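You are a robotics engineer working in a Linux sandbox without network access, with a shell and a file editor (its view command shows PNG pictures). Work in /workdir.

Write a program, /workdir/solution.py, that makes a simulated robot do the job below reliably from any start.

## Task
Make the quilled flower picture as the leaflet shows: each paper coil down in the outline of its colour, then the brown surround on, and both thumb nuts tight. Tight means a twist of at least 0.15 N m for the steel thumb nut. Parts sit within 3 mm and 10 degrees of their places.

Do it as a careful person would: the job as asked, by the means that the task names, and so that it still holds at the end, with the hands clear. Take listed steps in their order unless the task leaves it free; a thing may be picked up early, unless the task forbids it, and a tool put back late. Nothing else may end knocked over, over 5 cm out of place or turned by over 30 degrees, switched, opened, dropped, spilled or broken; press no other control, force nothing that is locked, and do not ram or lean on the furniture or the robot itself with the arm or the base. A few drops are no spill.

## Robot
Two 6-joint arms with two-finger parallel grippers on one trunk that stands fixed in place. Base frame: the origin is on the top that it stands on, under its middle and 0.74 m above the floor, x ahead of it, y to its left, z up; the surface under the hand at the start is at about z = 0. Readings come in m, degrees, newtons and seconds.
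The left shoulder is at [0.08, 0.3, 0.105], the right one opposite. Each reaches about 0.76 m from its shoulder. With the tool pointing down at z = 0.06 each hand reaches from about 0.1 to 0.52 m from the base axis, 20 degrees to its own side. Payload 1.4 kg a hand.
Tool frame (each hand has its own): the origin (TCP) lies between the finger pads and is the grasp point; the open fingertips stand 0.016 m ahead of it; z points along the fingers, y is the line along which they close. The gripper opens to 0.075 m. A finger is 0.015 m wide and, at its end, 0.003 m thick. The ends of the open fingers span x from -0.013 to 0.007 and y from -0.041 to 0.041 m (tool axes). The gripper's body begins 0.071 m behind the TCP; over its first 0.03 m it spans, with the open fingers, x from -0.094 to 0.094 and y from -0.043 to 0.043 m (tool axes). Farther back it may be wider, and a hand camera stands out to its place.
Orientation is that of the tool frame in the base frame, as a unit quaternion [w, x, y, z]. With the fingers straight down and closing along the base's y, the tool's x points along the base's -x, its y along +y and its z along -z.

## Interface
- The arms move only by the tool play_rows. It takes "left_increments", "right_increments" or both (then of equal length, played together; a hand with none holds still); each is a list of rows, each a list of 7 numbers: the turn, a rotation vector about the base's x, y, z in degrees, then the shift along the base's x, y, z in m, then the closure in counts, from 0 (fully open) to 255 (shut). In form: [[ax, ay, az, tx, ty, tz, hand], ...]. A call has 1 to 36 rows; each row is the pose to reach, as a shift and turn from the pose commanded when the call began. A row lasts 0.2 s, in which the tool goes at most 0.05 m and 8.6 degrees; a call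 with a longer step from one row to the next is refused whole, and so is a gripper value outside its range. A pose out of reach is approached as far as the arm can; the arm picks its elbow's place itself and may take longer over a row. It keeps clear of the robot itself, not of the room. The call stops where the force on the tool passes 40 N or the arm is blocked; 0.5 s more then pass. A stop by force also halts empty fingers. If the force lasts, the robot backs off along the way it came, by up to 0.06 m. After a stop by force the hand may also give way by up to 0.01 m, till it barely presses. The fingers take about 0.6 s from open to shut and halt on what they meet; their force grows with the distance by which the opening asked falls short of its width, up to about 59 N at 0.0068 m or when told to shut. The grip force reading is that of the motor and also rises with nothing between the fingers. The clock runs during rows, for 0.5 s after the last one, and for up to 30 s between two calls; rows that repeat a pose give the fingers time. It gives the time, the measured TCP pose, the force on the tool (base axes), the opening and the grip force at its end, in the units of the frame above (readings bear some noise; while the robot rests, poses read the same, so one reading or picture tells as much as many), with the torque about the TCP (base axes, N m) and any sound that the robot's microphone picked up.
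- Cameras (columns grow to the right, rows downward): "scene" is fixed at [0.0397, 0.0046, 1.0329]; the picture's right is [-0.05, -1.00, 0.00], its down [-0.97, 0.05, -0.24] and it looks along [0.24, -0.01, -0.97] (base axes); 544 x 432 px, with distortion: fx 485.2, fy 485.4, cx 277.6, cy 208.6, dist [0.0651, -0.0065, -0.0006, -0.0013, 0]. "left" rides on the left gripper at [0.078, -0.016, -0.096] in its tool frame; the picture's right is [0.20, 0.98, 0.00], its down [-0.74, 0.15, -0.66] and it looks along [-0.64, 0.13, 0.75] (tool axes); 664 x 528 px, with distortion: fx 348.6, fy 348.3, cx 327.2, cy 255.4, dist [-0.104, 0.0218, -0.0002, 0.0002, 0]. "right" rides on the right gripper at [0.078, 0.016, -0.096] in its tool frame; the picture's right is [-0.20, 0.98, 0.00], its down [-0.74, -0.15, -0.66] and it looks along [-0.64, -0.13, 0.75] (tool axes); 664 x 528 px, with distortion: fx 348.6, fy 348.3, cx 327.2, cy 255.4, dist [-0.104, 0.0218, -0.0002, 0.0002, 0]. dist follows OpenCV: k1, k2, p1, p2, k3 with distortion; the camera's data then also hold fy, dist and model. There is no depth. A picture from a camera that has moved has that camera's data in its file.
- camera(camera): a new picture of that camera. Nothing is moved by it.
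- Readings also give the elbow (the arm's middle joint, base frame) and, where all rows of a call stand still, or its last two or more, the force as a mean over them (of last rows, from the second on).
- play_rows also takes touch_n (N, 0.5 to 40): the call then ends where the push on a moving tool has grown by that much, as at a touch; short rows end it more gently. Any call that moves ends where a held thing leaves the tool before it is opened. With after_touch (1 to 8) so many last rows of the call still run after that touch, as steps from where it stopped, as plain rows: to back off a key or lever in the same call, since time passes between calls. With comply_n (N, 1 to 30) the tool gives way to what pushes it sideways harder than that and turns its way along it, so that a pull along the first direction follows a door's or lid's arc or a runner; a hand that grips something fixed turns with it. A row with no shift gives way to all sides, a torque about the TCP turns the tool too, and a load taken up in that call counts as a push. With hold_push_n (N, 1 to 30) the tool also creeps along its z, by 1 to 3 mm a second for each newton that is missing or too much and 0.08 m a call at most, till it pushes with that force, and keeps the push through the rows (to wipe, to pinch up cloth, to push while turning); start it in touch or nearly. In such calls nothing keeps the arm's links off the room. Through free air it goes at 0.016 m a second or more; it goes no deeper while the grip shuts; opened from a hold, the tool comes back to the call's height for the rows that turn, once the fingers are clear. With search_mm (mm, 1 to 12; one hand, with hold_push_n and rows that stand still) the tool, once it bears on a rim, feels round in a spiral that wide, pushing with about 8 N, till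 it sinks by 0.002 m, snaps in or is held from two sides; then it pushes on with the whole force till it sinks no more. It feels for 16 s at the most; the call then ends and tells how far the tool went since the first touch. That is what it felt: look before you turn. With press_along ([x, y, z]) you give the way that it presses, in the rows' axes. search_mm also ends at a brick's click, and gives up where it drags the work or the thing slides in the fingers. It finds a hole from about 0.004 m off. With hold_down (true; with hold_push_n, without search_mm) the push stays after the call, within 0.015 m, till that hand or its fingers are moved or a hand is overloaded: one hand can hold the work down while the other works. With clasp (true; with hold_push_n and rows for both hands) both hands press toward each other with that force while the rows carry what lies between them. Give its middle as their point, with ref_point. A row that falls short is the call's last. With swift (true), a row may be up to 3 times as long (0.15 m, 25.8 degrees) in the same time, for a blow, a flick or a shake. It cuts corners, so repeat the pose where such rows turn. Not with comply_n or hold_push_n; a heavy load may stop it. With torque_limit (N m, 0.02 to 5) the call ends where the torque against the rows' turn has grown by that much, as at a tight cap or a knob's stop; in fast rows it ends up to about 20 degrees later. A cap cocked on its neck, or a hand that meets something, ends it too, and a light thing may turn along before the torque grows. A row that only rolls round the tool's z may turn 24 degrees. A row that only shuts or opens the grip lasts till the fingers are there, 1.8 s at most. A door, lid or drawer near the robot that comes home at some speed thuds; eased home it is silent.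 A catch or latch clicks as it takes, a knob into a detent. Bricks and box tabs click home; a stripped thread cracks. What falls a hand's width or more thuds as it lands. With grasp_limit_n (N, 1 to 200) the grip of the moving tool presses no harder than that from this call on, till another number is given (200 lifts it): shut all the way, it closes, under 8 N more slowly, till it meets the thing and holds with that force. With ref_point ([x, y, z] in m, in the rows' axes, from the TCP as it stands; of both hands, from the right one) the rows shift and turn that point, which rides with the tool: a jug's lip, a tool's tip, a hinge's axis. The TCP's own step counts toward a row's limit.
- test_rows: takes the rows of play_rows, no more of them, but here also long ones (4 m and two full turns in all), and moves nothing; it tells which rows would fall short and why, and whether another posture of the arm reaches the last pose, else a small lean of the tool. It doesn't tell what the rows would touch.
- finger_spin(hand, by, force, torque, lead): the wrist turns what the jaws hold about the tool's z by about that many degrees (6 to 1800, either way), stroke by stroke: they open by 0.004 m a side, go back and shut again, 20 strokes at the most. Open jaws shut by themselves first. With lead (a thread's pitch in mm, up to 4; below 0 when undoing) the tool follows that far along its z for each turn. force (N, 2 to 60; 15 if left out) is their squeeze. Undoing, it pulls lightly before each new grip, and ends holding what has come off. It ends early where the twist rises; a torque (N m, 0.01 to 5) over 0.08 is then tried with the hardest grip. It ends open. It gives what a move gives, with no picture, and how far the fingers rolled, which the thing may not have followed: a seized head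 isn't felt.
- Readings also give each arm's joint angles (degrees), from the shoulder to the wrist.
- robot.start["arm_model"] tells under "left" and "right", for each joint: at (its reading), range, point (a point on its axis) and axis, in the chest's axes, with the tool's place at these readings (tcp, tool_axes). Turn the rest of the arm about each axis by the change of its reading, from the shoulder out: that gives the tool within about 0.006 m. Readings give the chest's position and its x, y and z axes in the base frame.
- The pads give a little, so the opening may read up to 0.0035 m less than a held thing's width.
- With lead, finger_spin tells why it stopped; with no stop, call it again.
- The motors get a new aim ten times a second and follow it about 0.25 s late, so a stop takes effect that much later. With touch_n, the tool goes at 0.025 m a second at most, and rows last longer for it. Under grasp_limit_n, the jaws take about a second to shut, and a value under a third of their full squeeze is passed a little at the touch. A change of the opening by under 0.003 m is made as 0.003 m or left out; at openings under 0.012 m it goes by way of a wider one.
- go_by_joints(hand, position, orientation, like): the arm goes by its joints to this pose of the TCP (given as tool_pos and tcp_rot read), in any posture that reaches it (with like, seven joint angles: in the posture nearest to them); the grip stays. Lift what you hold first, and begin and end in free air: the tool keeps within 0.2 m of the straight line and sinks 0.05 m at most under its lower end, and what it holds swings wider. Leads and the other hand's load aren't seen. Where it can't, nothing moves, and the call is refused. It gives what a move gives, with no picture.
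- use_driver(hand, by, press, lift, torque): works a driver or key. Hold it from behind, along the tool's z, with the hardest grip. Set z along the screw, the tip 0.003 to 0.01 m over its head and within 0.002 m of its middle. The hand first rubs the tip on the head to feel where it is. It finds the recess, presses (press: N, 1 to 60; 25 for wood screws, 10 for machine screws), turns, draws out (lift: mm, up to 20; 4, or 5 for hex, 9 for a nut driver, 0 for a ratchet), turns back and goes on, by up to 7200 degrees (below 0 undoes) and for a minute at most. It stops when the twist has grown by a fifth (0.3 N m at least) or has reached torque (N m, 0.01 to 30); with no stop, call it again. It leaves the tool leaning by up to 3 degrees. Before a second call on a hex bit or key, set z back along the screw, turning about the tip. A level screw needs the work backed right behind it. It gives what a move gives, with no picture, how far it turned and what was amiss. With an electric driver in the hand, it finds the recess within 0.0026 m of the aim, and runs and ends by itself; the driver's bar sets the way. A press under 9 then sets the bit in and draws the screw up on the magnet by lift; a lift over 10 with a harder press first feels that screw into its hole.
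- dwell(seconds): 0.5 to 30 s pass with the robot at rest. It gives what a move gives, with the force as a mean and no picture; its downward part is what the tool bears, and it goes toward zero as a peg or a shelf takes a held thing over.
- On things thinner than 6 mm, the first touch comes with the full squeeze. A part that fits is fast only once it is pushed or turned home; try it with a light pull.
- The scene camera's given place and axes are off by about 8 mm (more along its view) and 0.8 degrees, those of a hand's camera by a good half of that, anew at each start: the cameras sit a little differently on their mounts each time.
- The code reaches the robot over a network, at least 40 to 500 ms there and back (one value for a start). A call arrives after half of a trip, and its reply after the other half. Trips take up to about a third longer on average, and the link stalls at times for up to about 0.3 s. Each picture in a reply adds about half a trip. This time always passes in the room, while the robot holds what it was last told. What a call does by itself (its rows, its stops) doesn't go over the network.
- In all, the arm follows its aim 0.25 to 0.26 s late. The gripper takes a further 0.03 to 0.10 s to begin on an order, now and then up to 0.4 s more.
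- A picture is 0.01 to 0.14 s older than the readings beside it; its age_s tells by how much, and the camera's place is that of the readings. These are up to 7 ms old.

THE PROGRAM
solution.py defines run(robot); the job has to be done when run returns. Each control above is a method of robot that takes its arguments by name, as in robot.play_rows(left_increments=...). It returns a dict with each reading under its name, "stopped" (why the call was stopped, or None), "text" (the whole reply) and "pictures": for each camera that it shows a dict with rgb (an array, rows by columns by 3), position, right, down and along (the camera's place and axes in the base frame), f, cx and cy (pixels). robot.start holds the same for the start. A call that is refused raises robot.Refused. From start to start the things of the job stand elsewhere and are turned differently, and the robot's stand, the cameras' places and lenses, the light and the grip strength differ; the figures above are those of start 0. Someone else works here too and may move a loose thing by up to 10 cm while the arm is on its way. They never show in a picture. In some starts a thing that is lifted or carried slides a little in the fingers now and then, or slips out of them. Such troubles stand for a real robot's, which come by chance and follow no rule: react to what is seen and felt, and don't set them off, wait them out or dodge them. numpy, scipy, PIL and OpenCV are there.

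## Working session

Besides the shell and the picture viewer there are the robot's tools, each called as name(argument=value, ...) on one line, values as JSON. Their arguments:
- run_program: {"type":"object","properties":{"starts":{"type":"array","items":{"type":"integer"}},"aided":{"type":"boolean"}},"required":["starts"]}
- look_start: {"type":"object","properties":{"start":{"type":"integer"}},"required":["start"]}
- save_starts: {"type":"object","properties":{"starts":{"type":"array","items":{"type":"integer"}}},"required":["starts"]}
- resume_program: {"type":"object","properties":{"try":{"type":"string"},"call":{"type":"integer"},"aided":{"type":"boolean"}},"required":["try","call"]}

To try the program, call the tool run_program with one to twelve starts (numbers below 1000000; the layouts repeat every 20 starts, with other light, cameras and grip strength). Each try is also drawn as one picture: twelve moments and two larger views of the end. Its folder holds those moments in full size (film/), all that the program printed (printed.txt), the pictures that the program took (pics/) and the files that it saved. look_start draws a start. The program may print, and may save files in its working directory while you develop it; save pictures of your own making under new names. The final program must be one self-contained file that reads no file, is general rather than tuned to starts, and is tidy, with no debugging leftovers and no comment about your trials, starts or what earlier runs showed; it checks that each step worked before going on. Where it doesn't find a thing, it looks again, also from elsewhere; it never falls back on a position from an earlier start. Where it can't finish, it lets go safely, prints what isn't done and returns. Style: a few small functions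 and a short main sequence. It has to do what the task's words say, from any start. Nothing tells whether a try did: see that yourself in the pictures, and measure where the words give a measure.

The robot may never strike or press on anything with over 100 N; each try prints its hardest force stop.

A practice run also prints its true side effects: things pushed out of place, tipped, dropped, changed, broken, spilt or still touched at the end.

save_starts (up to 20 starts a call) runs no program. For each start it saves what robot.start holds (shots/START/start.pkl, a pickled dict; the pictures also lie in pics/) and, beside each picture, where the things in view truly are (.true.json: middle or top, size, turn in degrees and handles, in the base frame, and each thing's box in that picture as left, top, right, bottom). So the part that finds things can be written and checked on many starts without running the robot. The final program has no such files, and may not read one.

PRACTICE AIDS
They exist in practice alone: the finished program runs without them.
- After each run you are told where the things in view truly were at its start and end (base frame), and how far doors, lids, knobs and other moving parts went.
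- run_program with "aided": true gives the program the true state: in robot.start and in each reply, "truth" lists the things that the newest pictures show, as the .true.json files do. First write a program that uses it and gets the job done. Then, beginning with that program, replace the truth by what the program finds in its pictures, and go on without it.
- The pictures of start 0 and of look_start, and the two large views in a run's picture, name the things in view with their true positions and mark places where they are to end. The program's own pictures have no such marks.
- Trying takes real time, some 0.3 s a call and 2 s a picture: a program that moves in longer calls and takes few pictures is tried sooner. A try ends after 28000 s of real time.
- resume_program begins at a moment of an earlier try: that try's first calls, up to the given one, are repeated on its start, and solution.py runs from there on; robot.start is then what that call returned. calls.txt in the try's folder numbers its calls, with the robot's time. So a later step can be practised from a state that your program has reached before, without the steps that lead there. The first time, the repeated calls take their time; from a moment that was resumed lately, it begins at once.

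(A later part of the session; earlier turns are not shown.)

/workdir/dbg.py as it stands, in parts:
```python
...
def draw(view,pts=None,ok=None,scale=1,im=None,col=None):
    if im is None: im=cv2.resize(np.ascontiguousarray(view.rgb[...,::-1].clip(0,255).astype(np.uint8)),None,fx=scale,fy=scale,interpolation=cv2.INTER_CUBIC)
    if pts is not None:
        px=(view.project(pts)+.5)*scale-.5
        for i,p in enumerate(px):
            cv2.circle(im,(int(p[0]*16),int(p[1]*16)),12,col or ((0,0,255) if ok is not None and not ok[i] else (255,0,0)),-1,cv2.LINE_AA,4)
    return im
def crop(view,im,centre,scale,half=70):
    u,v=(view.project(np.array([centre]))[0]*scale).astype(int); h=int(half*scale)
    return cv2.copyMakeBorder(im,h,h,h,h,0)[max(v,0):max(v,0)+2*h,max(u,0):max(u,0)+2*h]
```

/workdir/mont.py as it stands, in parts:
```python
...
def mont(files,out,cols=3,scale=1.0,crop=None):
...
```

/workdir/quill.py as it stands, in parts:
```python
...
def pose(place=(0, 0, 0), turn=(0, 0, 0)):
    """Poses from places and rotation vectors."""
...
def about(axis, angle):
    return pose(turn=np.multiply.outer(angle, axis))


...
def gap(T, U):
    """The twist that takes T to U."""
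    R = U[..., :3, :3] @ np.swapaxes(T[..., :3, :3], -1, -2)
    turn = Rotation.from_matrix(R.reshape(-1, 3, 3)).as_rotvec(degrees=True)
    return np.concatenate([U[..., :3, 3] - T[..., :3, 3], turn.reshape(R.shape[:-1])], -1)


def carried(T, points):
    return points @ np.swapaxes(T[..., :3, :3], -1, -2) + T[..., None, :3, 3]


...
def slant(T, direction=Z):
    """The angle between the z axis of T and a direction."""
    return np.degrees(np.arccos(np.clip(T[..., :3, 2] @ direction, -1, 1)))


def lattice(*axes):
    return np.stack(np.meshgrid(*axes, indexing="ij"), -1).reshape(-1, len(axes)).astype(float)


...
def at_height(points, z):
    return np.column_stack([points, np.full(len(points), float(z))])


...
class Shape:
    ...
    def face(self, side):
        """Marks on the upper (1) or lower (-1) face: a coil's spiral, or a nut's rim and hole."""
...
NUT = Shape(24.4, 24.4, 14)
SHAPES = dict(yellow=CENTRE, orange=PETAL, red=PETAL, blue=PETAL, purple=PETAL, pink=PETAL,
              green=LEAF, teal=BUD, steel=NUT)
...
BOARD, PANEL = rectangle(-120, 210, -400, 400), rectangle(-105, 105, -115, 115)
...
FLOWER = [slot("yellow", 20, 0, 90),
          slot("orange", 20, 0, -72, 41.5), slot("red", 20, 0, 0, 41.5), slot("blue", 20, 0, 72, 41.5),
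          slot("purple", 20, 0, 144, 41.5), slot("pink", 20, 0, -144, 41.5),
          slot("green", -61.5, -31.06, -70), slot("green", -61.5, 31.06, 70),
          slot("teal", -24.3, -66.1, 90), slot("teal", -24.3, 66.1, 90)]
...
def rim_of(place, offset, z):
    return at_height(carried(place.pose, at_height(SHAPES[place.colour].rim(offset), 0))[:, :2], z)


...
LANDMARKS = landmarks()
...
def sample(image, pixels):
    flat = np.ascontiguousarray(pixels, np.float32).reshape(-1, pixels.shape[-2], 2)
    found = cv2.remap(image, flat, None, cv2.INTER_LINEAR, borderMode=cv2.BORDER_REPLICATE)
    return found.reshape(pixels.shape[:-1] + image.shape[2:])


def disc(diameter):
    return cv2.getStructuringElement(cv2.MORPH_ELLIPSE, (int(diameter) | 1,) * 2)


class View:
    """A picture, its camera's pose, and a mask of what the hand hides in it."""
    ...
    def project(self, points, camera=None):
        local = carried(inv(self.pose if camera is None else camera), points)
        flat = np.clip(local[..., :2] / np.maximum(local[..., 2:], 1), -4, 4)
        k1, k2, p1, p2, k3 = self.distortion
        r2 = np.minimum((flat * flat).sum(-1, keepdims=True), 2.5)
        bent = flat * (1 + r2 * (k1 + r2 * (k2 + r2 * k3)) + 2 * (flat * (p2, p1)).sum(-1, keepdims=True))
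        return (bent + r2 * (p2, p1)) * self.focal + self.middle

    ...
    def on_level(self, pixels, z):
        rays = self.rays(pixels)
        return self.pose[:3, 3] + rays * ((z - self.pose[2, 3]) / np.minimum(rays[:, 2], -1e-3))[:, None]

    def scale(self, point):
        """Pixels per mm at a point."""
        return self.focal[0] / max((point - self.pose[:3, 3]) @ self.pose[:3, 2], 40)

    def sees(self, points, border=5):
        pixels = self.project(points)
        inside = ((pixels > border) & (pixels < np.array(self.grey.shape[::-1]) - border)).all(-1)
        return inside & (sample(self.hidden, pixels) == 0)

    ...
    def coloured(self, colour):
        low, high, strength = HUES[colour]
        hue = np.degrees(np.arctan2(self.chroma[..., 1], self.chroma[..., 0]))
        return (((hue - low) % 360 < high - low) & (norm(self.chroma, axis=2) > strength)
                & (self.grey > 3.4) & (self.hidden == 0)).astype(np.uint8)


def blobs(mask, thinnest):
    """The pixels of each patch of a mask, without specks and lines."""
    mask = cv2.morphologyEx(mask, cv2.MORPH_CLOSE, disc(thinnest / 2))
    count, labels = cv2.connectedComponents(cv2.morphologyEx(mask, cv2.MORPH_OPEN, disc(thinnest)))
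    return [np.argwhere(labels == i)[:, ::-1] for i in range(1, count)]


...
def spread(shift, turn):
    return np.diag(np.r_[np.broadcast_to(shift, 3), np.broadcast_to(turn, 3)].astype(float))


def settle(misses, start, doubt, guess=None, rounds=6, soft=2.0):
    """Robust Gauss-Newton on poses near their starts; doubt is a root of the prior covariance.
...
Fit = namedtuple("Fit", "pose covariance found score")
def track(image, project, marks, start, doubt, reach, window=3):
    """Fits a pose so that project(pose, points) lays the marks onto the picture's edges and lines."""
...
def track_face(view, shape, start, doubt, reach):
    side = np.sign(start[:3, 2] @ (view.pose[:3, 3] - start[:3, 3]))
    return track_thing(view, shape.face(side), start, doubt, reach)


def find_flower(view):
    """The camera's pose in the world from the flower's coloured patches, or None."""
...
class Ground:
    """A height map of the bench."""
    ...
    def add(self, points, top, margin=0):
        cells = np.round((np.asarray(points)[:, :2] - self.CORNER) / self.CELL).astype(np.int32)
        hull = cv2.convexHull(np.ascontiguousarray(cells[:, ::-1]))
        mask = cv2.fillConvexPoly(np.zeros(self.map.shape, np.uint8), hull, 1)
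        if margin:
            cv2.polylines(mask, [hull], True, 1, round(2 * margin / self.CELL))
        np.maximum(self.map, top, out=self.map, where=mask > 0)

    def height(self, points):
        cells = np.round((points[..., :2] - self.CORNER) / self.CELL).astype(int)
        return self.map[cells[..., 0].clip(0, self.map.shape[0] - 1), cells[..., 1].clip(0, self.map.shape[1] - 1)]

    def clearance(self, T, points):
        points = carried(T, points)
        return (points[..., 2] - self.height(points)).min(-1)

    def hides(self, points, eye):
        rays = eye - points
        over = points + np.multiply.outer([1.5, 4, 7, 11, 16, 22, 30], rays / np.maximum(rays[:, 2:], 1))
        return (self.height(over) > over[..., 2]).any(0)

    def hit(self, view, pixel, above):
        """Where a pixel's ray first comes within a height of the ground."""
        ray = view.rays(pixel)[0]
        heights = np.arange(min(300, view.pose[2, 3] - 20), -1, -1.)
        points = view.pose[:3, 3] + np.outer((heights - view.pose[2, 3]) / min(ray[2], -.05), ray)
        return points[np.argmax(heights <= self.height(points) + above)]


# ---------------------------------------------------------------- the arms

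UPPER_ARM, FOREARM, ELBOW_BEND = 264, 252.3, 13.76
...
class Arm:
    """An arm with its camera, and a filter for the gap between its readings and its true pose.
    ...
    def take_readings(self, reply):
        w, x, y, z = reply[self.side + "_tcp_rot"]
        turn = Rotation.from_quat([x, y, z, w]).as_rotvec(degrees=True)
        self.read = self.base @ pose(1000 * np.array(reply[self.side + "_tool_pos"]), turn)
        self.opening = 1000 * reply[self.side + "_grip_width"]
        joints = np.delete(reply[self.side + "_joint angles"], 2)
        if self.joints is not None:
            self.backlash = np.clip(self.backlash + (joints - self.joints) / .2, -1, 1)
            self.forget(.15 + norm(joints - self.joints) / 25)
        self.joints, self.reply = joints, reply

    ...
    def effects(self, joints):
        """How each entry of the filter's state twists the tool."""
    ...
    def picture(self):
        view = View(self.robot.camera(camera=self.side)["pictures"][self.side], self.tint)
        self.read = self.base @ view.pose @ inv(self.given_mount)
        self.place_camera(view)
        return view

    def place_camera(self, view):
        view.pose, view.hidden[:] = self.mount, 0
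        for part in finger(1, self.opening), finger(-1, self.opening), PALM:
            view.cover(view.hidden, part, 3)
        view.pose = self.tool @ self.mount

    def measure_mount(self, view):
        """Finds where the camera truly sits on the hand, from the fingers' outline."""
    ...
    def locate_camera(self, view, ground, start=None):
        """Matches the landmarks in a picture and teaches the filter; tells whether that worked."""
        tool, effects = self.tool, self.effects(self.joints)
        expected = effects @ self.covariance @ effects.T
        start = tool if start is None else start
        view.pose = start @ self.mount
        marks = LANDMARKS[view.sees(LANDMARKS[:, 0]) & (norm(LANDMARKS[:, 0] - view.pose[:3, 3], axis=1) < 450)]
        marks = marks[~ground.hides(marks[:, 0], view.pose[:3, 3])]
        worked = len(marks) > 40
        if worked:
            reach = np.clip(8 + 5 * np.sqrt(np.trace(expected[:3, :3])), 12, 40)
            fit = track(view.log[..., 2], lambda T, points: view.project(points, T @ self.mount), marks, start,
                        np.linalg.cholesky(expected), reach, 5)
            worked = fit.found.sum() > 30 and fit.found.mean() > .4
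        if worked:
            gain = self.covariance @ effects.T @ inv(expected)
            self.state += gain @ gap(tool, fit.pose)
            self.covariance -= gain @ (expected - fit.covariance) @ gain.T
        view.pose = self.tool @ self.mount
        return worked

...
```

View /workdir/v/a.png

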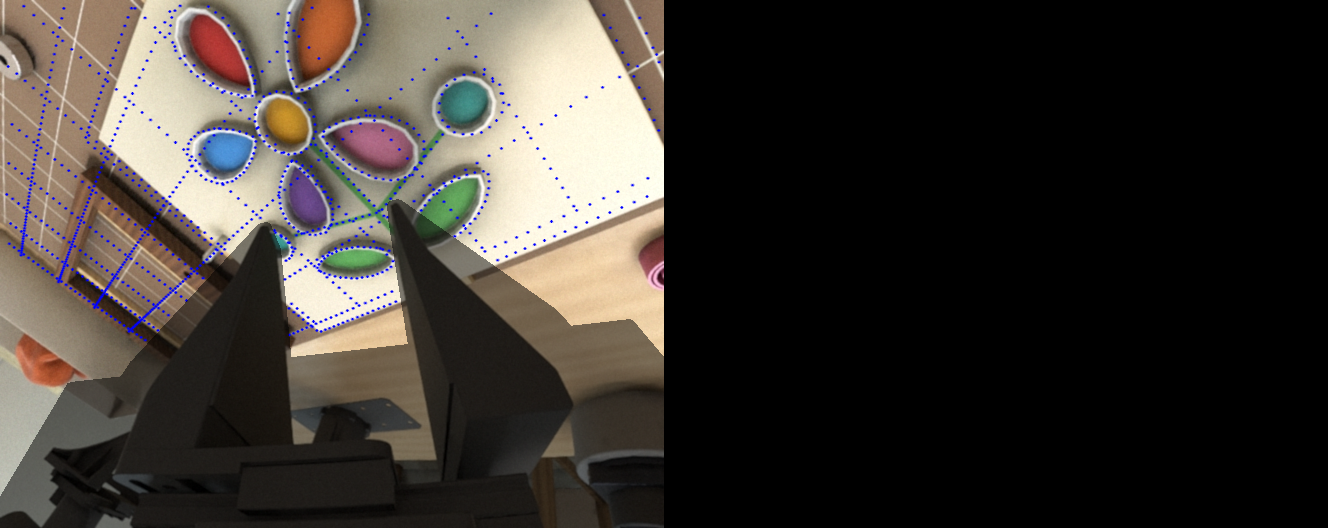

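```bash
cd /workdir && python3 - <<'E'
s=open('src/c_arm.py').read()
s=s.replace('''        if self.joints is not None:
            self.backlash''','''        if self.side == "left":
            joints = joints * (-1, 1, 1, 1, -1, -1) + (0, 0, 0, 0, 180, 0)
        if self.joints is not None:
            self.backlash''')
old=s[s.index('        start = tool if start is None else start'):s.index('        view.pose = self.tool @ self.mount\n        return worked')]
new='''        fit = Fit(tool if start is None else start, expected, np.zeros(1, bool), 0)
        for reach in np.clip(8 + 5 * np.sqrt(np.trace(expected[:3, :3])), 12, 40), 12, 12:
            view.pose = fit.pose @ self.mount
            marks = landmarks_in(view, ground, 450)
            if len(marks) < 40 or fit.found.mean() > .7:
                break
            fit = track(view.log[..., 2], lambda T, points: view.project(points, T @ self.mount), marks, fit.pose,
                        np.linalg.cholesky(expected), reach, 5)
        worked = fit.found.sum() > 30 and fit.found.mean() > .45
        if worked:
            gain = self.covariance @ effects.T @ inv(expected)
            self.state += gain @ gap(tool, fit.pose)
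            self.covariance -= gain @ (expected - fit.covariance) @ gain.T
        self.fit = fit
'''
s=s.replace(old,new)
s=s.replace('''# ---------------------------------------------------------------- the arms
''','''def landmarks_in(view, ground, distance):
    eye = view.pose[:3, 3]
    marks = LANDMARKS[view.sees(LANDMARKS[:, 0]) & (norm(LANDMARKS[:, 0] - eye, axis=1) < distance)]
    return marks[~ground.hides(marks[:, 0], eye)]


# ---------------------------------------------------------------- the arms
''')
open('src/c_arm.py','w').write(s)
E
cat > src/d_things.py <<'E'
# ---------------------------------------------------------------- finding coils and nuts

class Thing:
    """A coil or nut; rough while only the scene camera has seen it."""

    def __init__(self, colour, T):
        self.colour, self.shape, self.pose, self.rough = colour, SHAPES[colour], T, True

    @property
    def corners(self):
        return carried(self.pose, self.shape.corners)

    @property
    def upright(self):
        return slant(self.pose) < 50


FLIP = about(X, 180)
COMPASS = np.column_stack([f(np.arange(20) * np.pi / 10) for f in (np.cos, np.sin)])


def resting(shape, T, level):
    """The poses lowered until the shape stands on a level."""
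    lowest = carried(T, shape.corners)[..., 2].min(-1)
    return pose(np.multiply.outer(level - lowest, Z)) @ T


def fit_outline(view, shape, blob, unknown, ground):
    """The resting pose whose silhouette best fits a blob, with its misfit and how loosely it lies."""
    extent = (blob @ COMPASS.T).max(0) + .3
    may_go_on = sample(cv2.dilate(unknown, disc(7)), blob[(blob @ COMPASS.T).argmax(0)]) > 0
    middle = (blob.min(0) + blob.max(0)) / 2
    spot = ground.hit(view, middle, shape.height / 2)
    noise = .4 + .25 * view.scale(spot)

    def misses(T):
        over = (view.project(carried(T, shape.corners)) @ COMPASS.T).max(-2) - extent
        return np.where(may_go_on & (over > 0), .15 * over, over) / noise

    yaws = about(Z, np.arange(0, 360, 30))
    turns = np.vstack([yaws[:1 if shape.round else 12], yaws @ about(X, 90) @ about(Z, 2 * shape.belly)])
    levels = np.unique(ground.height(spot + at_height(lattice((-14, 0, 14), (-14, 0, 14)), 0)))
    starts = np.vstack([resting(shape, pose(view.on_level(middle, level + 10)[0]) @ turns, level) for level in levels])
    options = []
    for penalty, doubt in (0, spread((8, 8, .5), (1, 1, 20))), (25, spread((8, 8, 4), 20)):
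        poses, _, _, costs = settle(misses, starts, doubt, rounds=7, soft=3)
        sunk = ground.clearance(poses, .6 * shape.corners) - .2 * shape.height
        costs += penalty + np.minimum((sunk / (2 + penalty / 8)) ** 2, 30)
        options.append((costs.min(), poses[costs.argmin()], penalty > 0))
    return min(options, key=lambda option: option[0])


def fit_spiral(view, shape, T, doubt, reach):
    """Fits a coil's face both ways up; the way round that its spiral runs tells which is right."""
    starts = T @ about(Z, shape.twists[::2 if shape.round else 1])
    return [max((track_face(view, shape, start @ flip, doubt, reach) for start in starts), key=lambda fit: fit.score)
            for flip in (np.eye(4), FLIP)]


def nut_faces(view, ground, centre, radius):
    """Places near a centre where a grey disc with a black hole lies, the clearest first."""
    xs, ys = (np.arange(-r - 12, r + 12, 1.5) + c for c, r in zip(centre[:2], np.broadcast_to(radius, 2)))
    points = at_height(lattice(xs, ys), centre[2]).reshape(len(xs), len(ys), 3)
    pixels = view.project(points)
    grey, tinge = sample(view.grey, pixels), norm(sample(view.chroma, pixels), axis=-1)
    ring = np.round(5.2 * COMPASS[::2]).astype(int)
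    greys, tinges = (np.array([np.roll(image, step, (0, 1)) for step in ring]) for image in (grey, tinge))
    score = (np.sort(greys, 0)[1] - cv2.blur(grey, (2, 2)) - 2 * greys.std(0) - 2 * np.maximum(tinges.mean(0) - .15, 0))
    peaks = (score == cv2.dilate(score, disc(15))) & (score > .25) & view.sees(points)
    return [(score[i, j], ground.hit(view, pixels[i, j], NUT.height) - NUT.height / 2 * Z)
            for i, j in sorted(np.argwhere(peaks), key=lambda peak: -score[tuple(peak)])]


E
cat > build.sh <<'E'
cat src/?_*.py > quill.py
E
sh build.sh; python3 t14.py | tail -8
cat > t16.py <<'E'
from quill import *
import pickle, time; from dbg import *
np.set_printoptions(suppress=True,linewidth=200,precision=2)
class Rb: pass
names='yellow red orange pink purple blue green teal green teal'.split()
def ground():
    g=Ground(); g.add(BOARD,16); g.add(PANEL,28)
    for p in FLOWER: g.add(rim_of(p,3,35),35)
    return g
def allviews(starts=(0,7,9,12)):
  for s in starts:
    L=pickle.load(open(f'runs/005_start{s}/log.pkl','rb')); st=L[0][1]; r=Rb(); r.start=st
    pc=np.array([t for t in st['truth'] if t['name']=='picture panel'][0]['centre'])*1000; pc[2]=0; g=ground()
    for side in('left','right'):
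        a=Arm(r,side,pose(-pc+(3,-4,0))); a.measure_mount(View(st['pictures'][side])); first=True
        for i,e in enumerate(L):
            if e[0]!='pic' or e[2]!=side: continue
            a.take_readings(e[4]); r.camera=lambda camera:{'pictures':{camera:e[3]}}
            v=a.picture(); start=None
            if first:
                c=find_flower(v)
                if c is None: continue
                start=c@inv(a.mount); first=False
            if a.locate_camera(v,g,start) and e[1]=='r': yield s,v,st['truth'],pc,g
if __name__=='__main__':
  ims=[]
  for s,v,truth,pc,g in allviews():
    for n,t in zip(names,truth):
        c=np.array(t['centre'])*1000-pc; d=norm(c-v.pose[:3,3])
        if d>215 or not v.sees(c+lattice((-14,14),(-14,14),(0,))).all(): continue
        t0=time.time(); B=blobs(v.coloured(n),4*v.scale(c)+1); px=v.project(c[None])[0]
        if not B: print(s,n,'none'); continue
        b=min(B,key=lambda b:norm(b.mean(0)-px)); unk=v.hidden.copy(); unk[[0,-1]]=1; unk[:,[0,-1]]=1
        cost,T,loose=fit_outline(v,SHAPES[n],b,unk,g)
        F=fit_spiral(v,SHAPES[n],T,spread((2,2,3),(5,5,5)),3); f=max(F,key=lambda f:f.score)
        yaw=lambda T:round((np.degrees(np.arctan2(T[1,0],T[0,0]))-t['yaw']+180)%360-180)
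        print(s,n,t['tilt'],int(d),'sil',round(cost),loose,(T[:3,3]-c).round(1),yaw(T),round(slant(T)),'| sp',np.round([x.score for x in F],2),round(f.found.mean(),2),(f.pose[:3,3]-c).round(1),yaw(f.pose),round(slant(f.pose),1),round(time.time()-t0,2))
        side=np.sign(f.pose[:3,2]@(v.pose[:3,3]-f.pose[:3,3]))
        im=draw(v,carried(f.pose,SHAPES[n].face(side)[:,0]),scale=2); im=draw(v,carried(T,SHAPES[n].corners),scale=2,im=im,col=(255,255,255)); ims.append(crop(v,im,c,2,50))
  mont(ims[:40],'v/a.png',8)
E
python3 t16.py
```

```text
0 left 42 bad 0 post [-0.34 -0.49  0.01  0.01  0.04  0.01] [0.68 0.91 0.66 0.15 0.18 0.18] pred [27.  1.  3.  1.  0.  1.  1.  2.  4.  1.  1.  2.  1.  0.] 1.4
0 right 39 bad 0 post [-0.34 -0.37  0.01 -0.01  0.   -0.01] [0.6  0.52 0.27 0.14 0.13 0.15] pred [3. 0. 1. 1. 1. 3. 0. 0. 2. 1. 1. 1. 1. 1.] 1.6
7 left 37 bad 0 post [-0.17 -0.6  -0.    0.03  0.03  0.03] [0.63 0.96 0.44 0.11 0.11 0.15] pred [17.  5.  2.  1.  1.  1.  0.  1.  2.  2.  0.  1.  1.  1.] 1.8
7 right 41 bad 0 post [-0.32 -0.36  0.04 -0.    0.01 -0.02] [0.6  0.52 0.29 0.14 0.22 0.08] pred [23.  9.  2.  2.  1.  1.  1.  1.  2.  1.  2.  0.  1.  1.] 1.4
9 left 41 bad 0 post [-0.14 -0.5  -0.02 -0.    0.01  0.03] [0.75 0.8  0.78 0.19 0.2  0.1 ] pred [5. 1. 2. 1. 1. 1. 1. 0. 2. 2. 1. 1. 1. 1.] 1.7
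9 right 33 bad 0 post [-0.33 -0.38 -0.01  0.    0.01 -0.02] [0.54 0.51 0.27 0.1  0.22 0.09] pred [20.  3.  2.  1.  1.  2.  1.  2.  1.  3.  1.  1.  0.  1.] 2.4
12 left 37 bad 0 post [-0.14 -0.39 -0.08 -0.01  0.02  0.  ] [0.75 1.   2.38 0.53 0.66 0.13] pred [26.  3.  2.  1.  1.  1.  1.  0.  1.  1.  1.  1.  1.  1.] 1.4
12 right 31 bad 0 post [-0.33 -0.41  0.02  0.03  0.    0.01] [0.45 0.5  0.91 0.09 0.06 0.06] pred [2. 2. 1. 1. 1. 3. 2. 2. 1. 0. 1. 0. 1. 0.] 2.3
0 orange 0 196 sil 38 True [ 0.1 -0.1 -3.8] 0 13 | sp [0.37 0.27] 0.85 [-0.5 -0.7 -0.6] 0 1.3 0.04
0 blue 0 188 sil 12 False [-0.1 -1.1 -0.8] 0 1 | sp [0.38 0.22] 0.84 [-0.1 -2.  -2.4] 0 2.4 0.05
0 yellow 0 181 sil 325 True [ -7.   -2.4 -20.1] 24 38 | sp [0.06 0.06] 0.13 [ -7.   -2.4 -22. ] -153 133.9 0.07
0 orange 0 192 sil 100 True [-0.5 -2.3 -7.9] -164 34 | sp [0.06 0.05] 0.15 [-0.9 -1.7 -4.4] -167 33.7 0.04
0 purple 0 177 sil 5 False [-0.  -1.2 -0.6] -1 1 | sp [0.28 0.17] 0.73 [-0.2 -0.2  0.1] -2 2.9 0.04
0 green 0 198 sil 22 False [ 0.4 -0.6  0.1] -179 1 | sp [0.28 0.22] 0.71 [-2.2  1.4  3.9] 2 4.6 0.06
0 green 0 176 sil 29 False [-0.6 -0.2  0.4] -1 1 | sp [0.38 0.26] 0.81 [-2.4 -1.2  4. ] -1 3.1 0.05
0 orange 0 187 sil 29 False [ 0.1 -1.1 -1.4] 2 0 | sp [0.36 0.21] 0.85 [-0.2 -0.9 -0.8] 0 1.2 0.04
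0 orange 0 207 sil 33 False [-0.3 -1.1 -1.4] 1 1 | sp [0.33 0.19] 0.82 [ 0.6 -1.2 -2.2] 0 1.5 0.04
0 teal 0 208 sil 6 False [-0.9 -1.4 -0.7] 83 1 | sp [0.21 0.17] 0.65 [-0.7  0.1  1.5] 26 2.3 0.07
0 yellow 0 179 sil 11 False [-0.4 -0.3 -0.1] 33 0 | sp [0.26 0.24] 0.7 [-0.1  0.7 -1.4] -13 0.2 0.07
0 orange 0 149 sil 9 False [-0.2 -0.8 -0.1] 1 1 | sp [0.43 0.2 ] 0.9 [-0.7 -1.3  0.2] -1 1.9 0.04
0 purple 0 182 sil 10 False [ 0.7 -0.1 -0.6] 1 1 | sp [0.36 0.17] 0.83 [ 2.7  0.6 -2.8] -1 1.7 0.04
0 yellow 0 195 sil 25 False [-0.2 -0.4  0.2] -4 1 | sp [0.36 0.27] 0.76 [ 0.2 -0.3 -1.3] 5 2.2 0.07
0 yellow 0 191 sil 22 False [-0.2  0.1 -0.3] 18 1 | sp [0.35 0.27] 0.75 [-0.2  0.  -2.1] -20 1.2 0.07
0 purple 0 213 sil 10 False [ 0.6 -0.7 -0.7] 0 1 | sp [0.37 0.22] 0.85 [ 1.4 -0.7 -2.4] 0 2.3 0.04
0 purple 0 214 sil 15 False [ 0.8 -1.4 -0.8] -1 1 | sp [0.28 0.16] 0.78 [ 0.7 -1.4 -1.3] 0 1.0 0.04
0 orange 0 211 sil 22 False [ 0.1 -0.7 -1.2] 0 2 | sp [0.12 0.11] 0.4 [-0.9 -1.6  0.5] 0 1.0 0.04
0 blue 0 145 sil 12 False [-0.1 -0.9 -1. ] 0 1 | sp [0.42 0.3 ] 0.87 [-1.3 -1.5  0.7] -1 3.7 0.06
0 teal 0 166 sil 20 False [-1.5 -0.3 -1.1] 84 1 | sp [0.3  0.23] 0.62 [-0.5 -1.6  1.1] 29 1.5 0.07
0 blue 0 208 sil 9 False [ 0.1 -0.9 -0.9] 1 1 | sp [0.27 0.17] 0.78 [-0.1 -1.2 -1. ] 0 0.2 0.05
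0 yellow 0 212 sil 16 False [-0.6 -0.6 -0.7] 14 1 | sp [0.32 0.24] 0.8 [-0.7 -0.6  0.4] 15 1.1 0.07
0 yellow 0 170 sil 12 False [-0.6 -0.4  0.2] 18 0 | sp [0.26 0.25] 0.67 [ 0.7  1.1 -2. ] -23 0.4 0.07
0 orange 0 151 sil 10 False [-0.4 -0.7  0.1] -1 0 | sp [0.42 0.25] 0.92 [-0.1 -0.8 -0.7] -2 1.8 0.04
0 pink 90 177 sil 50 True [-4.2  3.8 -3.5] -175 76 | sp [0.03 0.02] 0.16 [-1.   4.4 -3.1] -177 73.6 0.04
0 purple 0 193 sil 5 False [ 0.8 -0.4 -0.5] 1 1 | sp [0.32 0.17] 0.75 [ 3.   0.2 -2.5] 0 1.2 0.04
0 yellow 0 155 sil 36 False [-0.4  0.1 -1.3] 20 2 | sp [0.37 0.25] 0.76 [-1.3 -0.  -1.8] -13 0.9 0.07
0 green 0 155 sil 45 True [ 1.  -3.7  9.8] 179 13 | sp [0.38 0.3 ] 0.77 [ 2.3 -4.6  7.9] 0 7.4 0.05
0 orange 0 208 sil 582 False [-14.8 -18.3  -0.6] -64 0 | sp [0.03 0.03] 0.09 [-13.1 -17.6  -6.5] -63 2.1 0.04
0 purple 0 212 sil 7 False [ 0.4 -1.1 -0.5] 1 0 | sp [0.28 0.17] 0.78 [ 0.2 -0.9 -0.7] 0 0.8 0.04
0 orange 0 163 sil 52 True [ 1.8 -2.8 -6.6] 2 3 | sp [0.27 0.23] 0.61 [ 1.5 -0.3 -4.6] 0 9.9 0.04
0 teal 0 205 sil 7 False [-1.2 -1.6 -0.8] 96 0 | sp [0.2  0.16] 0.61 [-0.   1.   1.7] 37 2.3 0.07
7 red 0 210 sil 6 False [-0.8 -0.7 -0.2] 1 0 | sp [0.45 0.26] 0.89 [-1.2 -0.8 -0.5] 0 2.5 0.04
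7 green 0 178 sil 56 True [-3.1  1.2 -1.5] -39 95 | sp [0.09 0.11] 0.23 [-2.3  5.  -0.6] -39 86.8 0.05
7 blue 0 168 sil 4 False [-0.2 -0.9 -0.7] -1 0 | sp [0.45 0.24] 0.93 [-0.7 -1.1 -0.7] -1 2.7 0.04
7 red 0 190 sil 7 False [-0.6 -0.8 -0.2] 1 1 | sp [0.45 0.27] 0.91 [-1.3 -1.8  1.1] -1 5.3 0.04
7 blue 0 202 sil 4 False [-0.1 -1.  -0.7] 0 1 | sp [0.46 0.28] 0.94 [-0.6 -1.2 -0.8] -2 2.5 0.04
7 purple 0 186 sil 7 False [ 0.7  0.1 -0.8] 0 0 | sp [0.43 0.27] 0.88 [ 0.7  0.4 -1.6] 0 1.7 0.04
7 blue 0 181 sil 8 False [-1.1 -1.  -1.1] -1 1 | sp [0.45 0.24] 0.9 [-0.  -0.7  0.3] -2 2.0 0.04
7 green 0 186 sil 59 False [ 0.4 -0.5 -0.7] 1 1 | sp [0.43 0.29] 0.87 [ 0.4 -2.1  3. ] 2 5.2 0.04
7 pink 0 202 sil 33 True [-2.6  1.4 -2.1] -2 14 | sp [0.47 0.26] 0.95 [-0.2 -0.5  0.2] -2 2.3 0.04
7 green 0 185 sil 27 False [-0.2 -0.4  0.2] 180 2 | sp [0.44 0.28] 0.89 [-0.5 -0.7  1.5] 2 7.8 0.05
7 teal 0 212 sil 2 False [ 0.8 -0.1 -0.5] -118 0 | sp [0.33 0.27] 0.74 [ 0.4 -0.2 -0.5] 7 0.3 0.06
7 pink 0 194 sil 29 True [-2.   0.7 -1.2] -1 12 | sp [0.46 0.26] 0.92 [-0.1 -0.7  0.2] -1 3.1 0.04
7 red 0 177 sil 4 False [-0.6 -0.5 -0.4] 1 1 | sp [0.45 0.25] 0.9 [-1.2 -1.7  0.7] -1 1.9 0.04
7 blue 0 176 sil 5 False [ 0.  -0.5 -0.9] 0 0 | sp [0.45 0.27] 0.94 [-1.6 -1.1  0.6] -1 1.7 0.04
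7 red 0 186 sil 6 False [-0.7 -0.6 -0.4] 1 0 | sp [0.45 0.28] 0.92 [-2.1 -0.5 -2.1] -1 5.9 0.04
7 green 0 202 sil 29 False [-0.1 -0.9 -0. ] 180 2 | sp [0.43 0.29] 0.86 [-1.6 -2.1  3.8] -2 4.6 0.05
7 purple 0 213 sil 9 False [ 0.9  0.1 -0.8] -2 1 | sp [0.42 0.26] 0.9 [ 0.7 -0.  -1. ] 0 0.7 0.04
7 red 0 194 sil 6 False [-0.7 -0.7 -0.3] 1 1 | sp [0.45 0.26] 0.94 [-0.9 -1.3  0. ] -2 3.8 0.04
7 blue 0 186 sil 18 False [-0.3 -0.4 -1. ] -1 1 | sp [0.46 0.26] 0.92 [-1.2 -1.2  0.5] -1 3.3 0.04
9 yellow 0 193 sil 9 False [-0.1 -0.3 -0.4] 62 1 | sp [0.37 0.27] 0.75 [-0.5 -0.8 -2.8] -23 0.4 0.07
9 green 0 202 sil 34 False [ 0.  -0.4  0.1] 0 0 | sp [0.45 0.3 ] 0.89 [-4.2  0.4  8.1] 0 5.6 0.05
9 blue 0 213 sil 15 False [ 0.8  0.  -1.1] 0 0 | sp [0.44 0.29] 0.92 [ 0.2 -0.9  0.2] -1 1.1 0.04
9 green 0 208 sil 67 True [ 1.8 -2.2  3.4] -1 17 | sp [0.26 0.24] 0.53 [ 2.3 -2.9  1.1] 4 11.6 0.05
9 pink 0 184 sil 104 True [-0.4  4.7 -2.5] -159 141 | sp [0.16 0.16] 0.32 [-1.3  4.4  1.9] -158 46.0 0.04
9 pink 0 210 sil 56 True [  8.6   5.7 -11.8] 2 14 | sp [0.43 0.18] 0.88 [ 4.5  3.1 -6.2] -1 3.7 0.04
9 teal 0 213 sil 3 False [-0.9 -1.2 -0.6] -97 0 | sp [0.39 0.31] 0.81 [-1.1 -2.2 -1.5] 23 1.7 0.06
9 pink 0 185 sil 58 True [-0.4  8.3 -7.5] -5 27 | sp [0.47 0.26] 0.95 [-0.   1.3 -2.4] -2 3.5 0.04
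9 red 90 199 sil 38 True [-1.8  0.2 -2.2] -178 89 | sp [0. 0.] 0.0 [-1.8  0.2 -2.2] -178 89.5 0.04
9 pink 0 183 sil 39 True [-1.3  1.  -7.8] 1 8 | sp [0.46 0.29] 0.93 [-0.  -1.1  0.3] 0 5.4 0.04
9 pink 0 172 sil 10 False [ 0.  -0.4 -1. ] 1 1 | sp [0.46 0.26] 0.91 [-0.4 -0.1 -0.6] 0 1.4 0.04
9 green 0 213 sil 34 False [-0.5 -0.4  0.1] -179 1 | sp [0.44 0.32] 0.89 [-5.4  0.5  5.7] 1 9.3 0.05
9 green 0 178 sil 29 False [-0.  -0.5  0.1] -1 2 | sp [0.41 0.26] 0.82 [-3.6 -0.8  7.9] 0 2.5 0.04
9 green 0 191 sil 37 False [ 0.3 -0.6 -0.2] 0 2 | sp [0.39 0.25] 0.78 [-0.8 -0.3  2.5] 1 8.7 0.05
9 green 0 150 sil 21 False [-0.1 -0.6 -0.2] 180 1 | sp [0.38 0.25] 0.75 [-2.5 -1.4  3.3] 0 3.5 0.05
9 pink 0 199 sil 28 True [-0.8  2.  -1.6] -1 13 | sp [0.47 0.28] 0.95 [ 0.1 -0.3 -0.8] -1 3.8 0.04
9 green 0 208 sil 80 True [  0.9   4.6 -13.1] 10 9 | sp [0.26 0.26] 0.53 [ 1.1  2.8 -7.2] 13 7.5 0.05
9 green 0 179 sil 68 True [ 1.8 -2.   6.9] 1 36 | sp [0.17 0.23] 0.47 [-1.5 -2.7 -3.1] -177 154.0 0.05
9 red 90 202 sil 21 False [-1.2 -1.  -0.5] 1 90 | sp [0. 0.] 0.01 [-0.1 -1.8 -2. ] -1 89.1 0.04
9 pink 0 192 sil 95 True [-3.   3.5 -2.8] 5 25 | sp [0.47 0.21] 0.95 [-0.1 -0.6 -0.1] 0 1.4 0.04
9 blue 0 210 sil 16 False [ 1.1 -0.7 -1.2] 1 1 | sp [0.43 0.26] 0.89 [ 2.5 -1.3 -2.5] -2 2.2 0.04
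9 green 0 170 sil 44 False [ 0.7 -1.  -0.8] -176 1 | sp [0.26 0.23] 0.51 [-2.3 -0.9  3.5] 6 5.3 0.05
12 purple 0 200 sil 9 False [-0.  -1.1 -0.9] 0 0 | sp [0.35 0.2 ] 0.87 [-0.9 -0.1  0.5] -1 1.5 0.04
12 green 0 189 sil 41 False [-0.2 -0.6  0.2] 1 2 | sp [0.39 0.26] 0.81 [-2.9 -1.7  5.1] 0 10.6 0.05
12 orange 0 198 sil 13 False [-0.2 -0.8 -0.3] -2 1 | sp [0.39 0.25] 0.87 [ 1.1 -0.7 -1.8] -2 2.5 0.04
12 blue 0 178 sil 14 False [ 0.1 -0.6 -0.9] 2 1 | sp [0.44 0.26] 0.91 [-0.4 -0.8 -0.5] 0 1.4 0.04
12 green 0 186 sil 43 True [-6.8 -3.9  8.4] 179 6 | sp [0.37 0.28] 0.75 [-8.5 -5.2  8.8] 1 3.6 0.05
12 purple 0 190 sil 7 False [ 0.  -0.7 -0.5] 0 0 | sp [0.33 0.25] 0.86 [-0.3 -0.5 -0.4] 0 0.9 0.04
12 green 0 188 sil 40 True [-7.8 -1.8  8.2] -179 8 | sp [0.38 0.24] 0.8 [-8.8 -2.5  7.7] 0 2.9 0.05
12 teal 0 195 sil 1 False [-1.  -1.  -0.5] 84 0 | sp [0.31 0.25] 0.65 [-0.7  1.   1.8] 29 1.7 0.08
12 green 0 214 sil 44 True [-5.3 -0.6  7.1] -178 8 | sp [0.38 0.24] 0.77 [-7.2 -1.3  8.4] 0 2.5 0.05
12 pink 0 214 sil 125 True [-19.   10.4 -15.4] -15 42 | sp [0.23 0.19] 0.48 [-19.4  11.7 -18.5] -17 28.4 0.04
12 purple 0 176 sil 13 False [ 0.2 -0.4 -0.9] -1 1 | sp [0.42 0.29] 0.89 [ 1.3  0.7 -2.9] 0 2.8 0.04
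12 blue 0 166 sil 8 False [ 0. -1. -1.] 0 0 | sp [0.4  0.23] 0.85 [ 0.6 -2.  -2.5] -1 2.5 0.04
12 orange 0 187 sil 17 False [-0.1 -1.1 -0. ] 0 0 | sp [0.42 0.22] 0.91 [ 0.9 -1.1 -1.5] -1 3.6 0.04
12 purple 0 168 sil 19 False [ 0.2 -0.4 -0.9] -1 1 | sp [0.44 0.26] 0.92 [ 0.7  0.6 -2.9] 0 4.2 0.04
12 blue 0 172 sil 12 False [-0.1 -1.  -0.9] 0 0 | sp [0.42 0.22] 0.86 [ 0.7 -2.3 -3.1] -1 3.8 0.04
12 green 0 188 sil 22 False [-0.2 -0.4 -0. ] 178 2 | sp [0.37 0.26] 0.74 [-0.7 -1.3  2.2] -2 6.3 0.05
12 yellow 0 184 sil 15 False [-1.1 -0.5 -0.3] 96 1 | sp [0.35 0.27] 0.72 [-0.9 -0.   0.2] 5 0.2 0.08
12 purple 0 163 sil 11 False [-0.3 -0.1 -0.8] -2 1 | sp [0.43 0.24] 0.9 [ 0.1  0.1 -1.9] 0 2.8 0.04
12 green 0 185 sil 23 False [ 0.1 -0.5 -0.1] 180 1 | sp [0.4 0.3] 0.8 [-0.2 -1.4  2.4] -3 6.2 0.05
```

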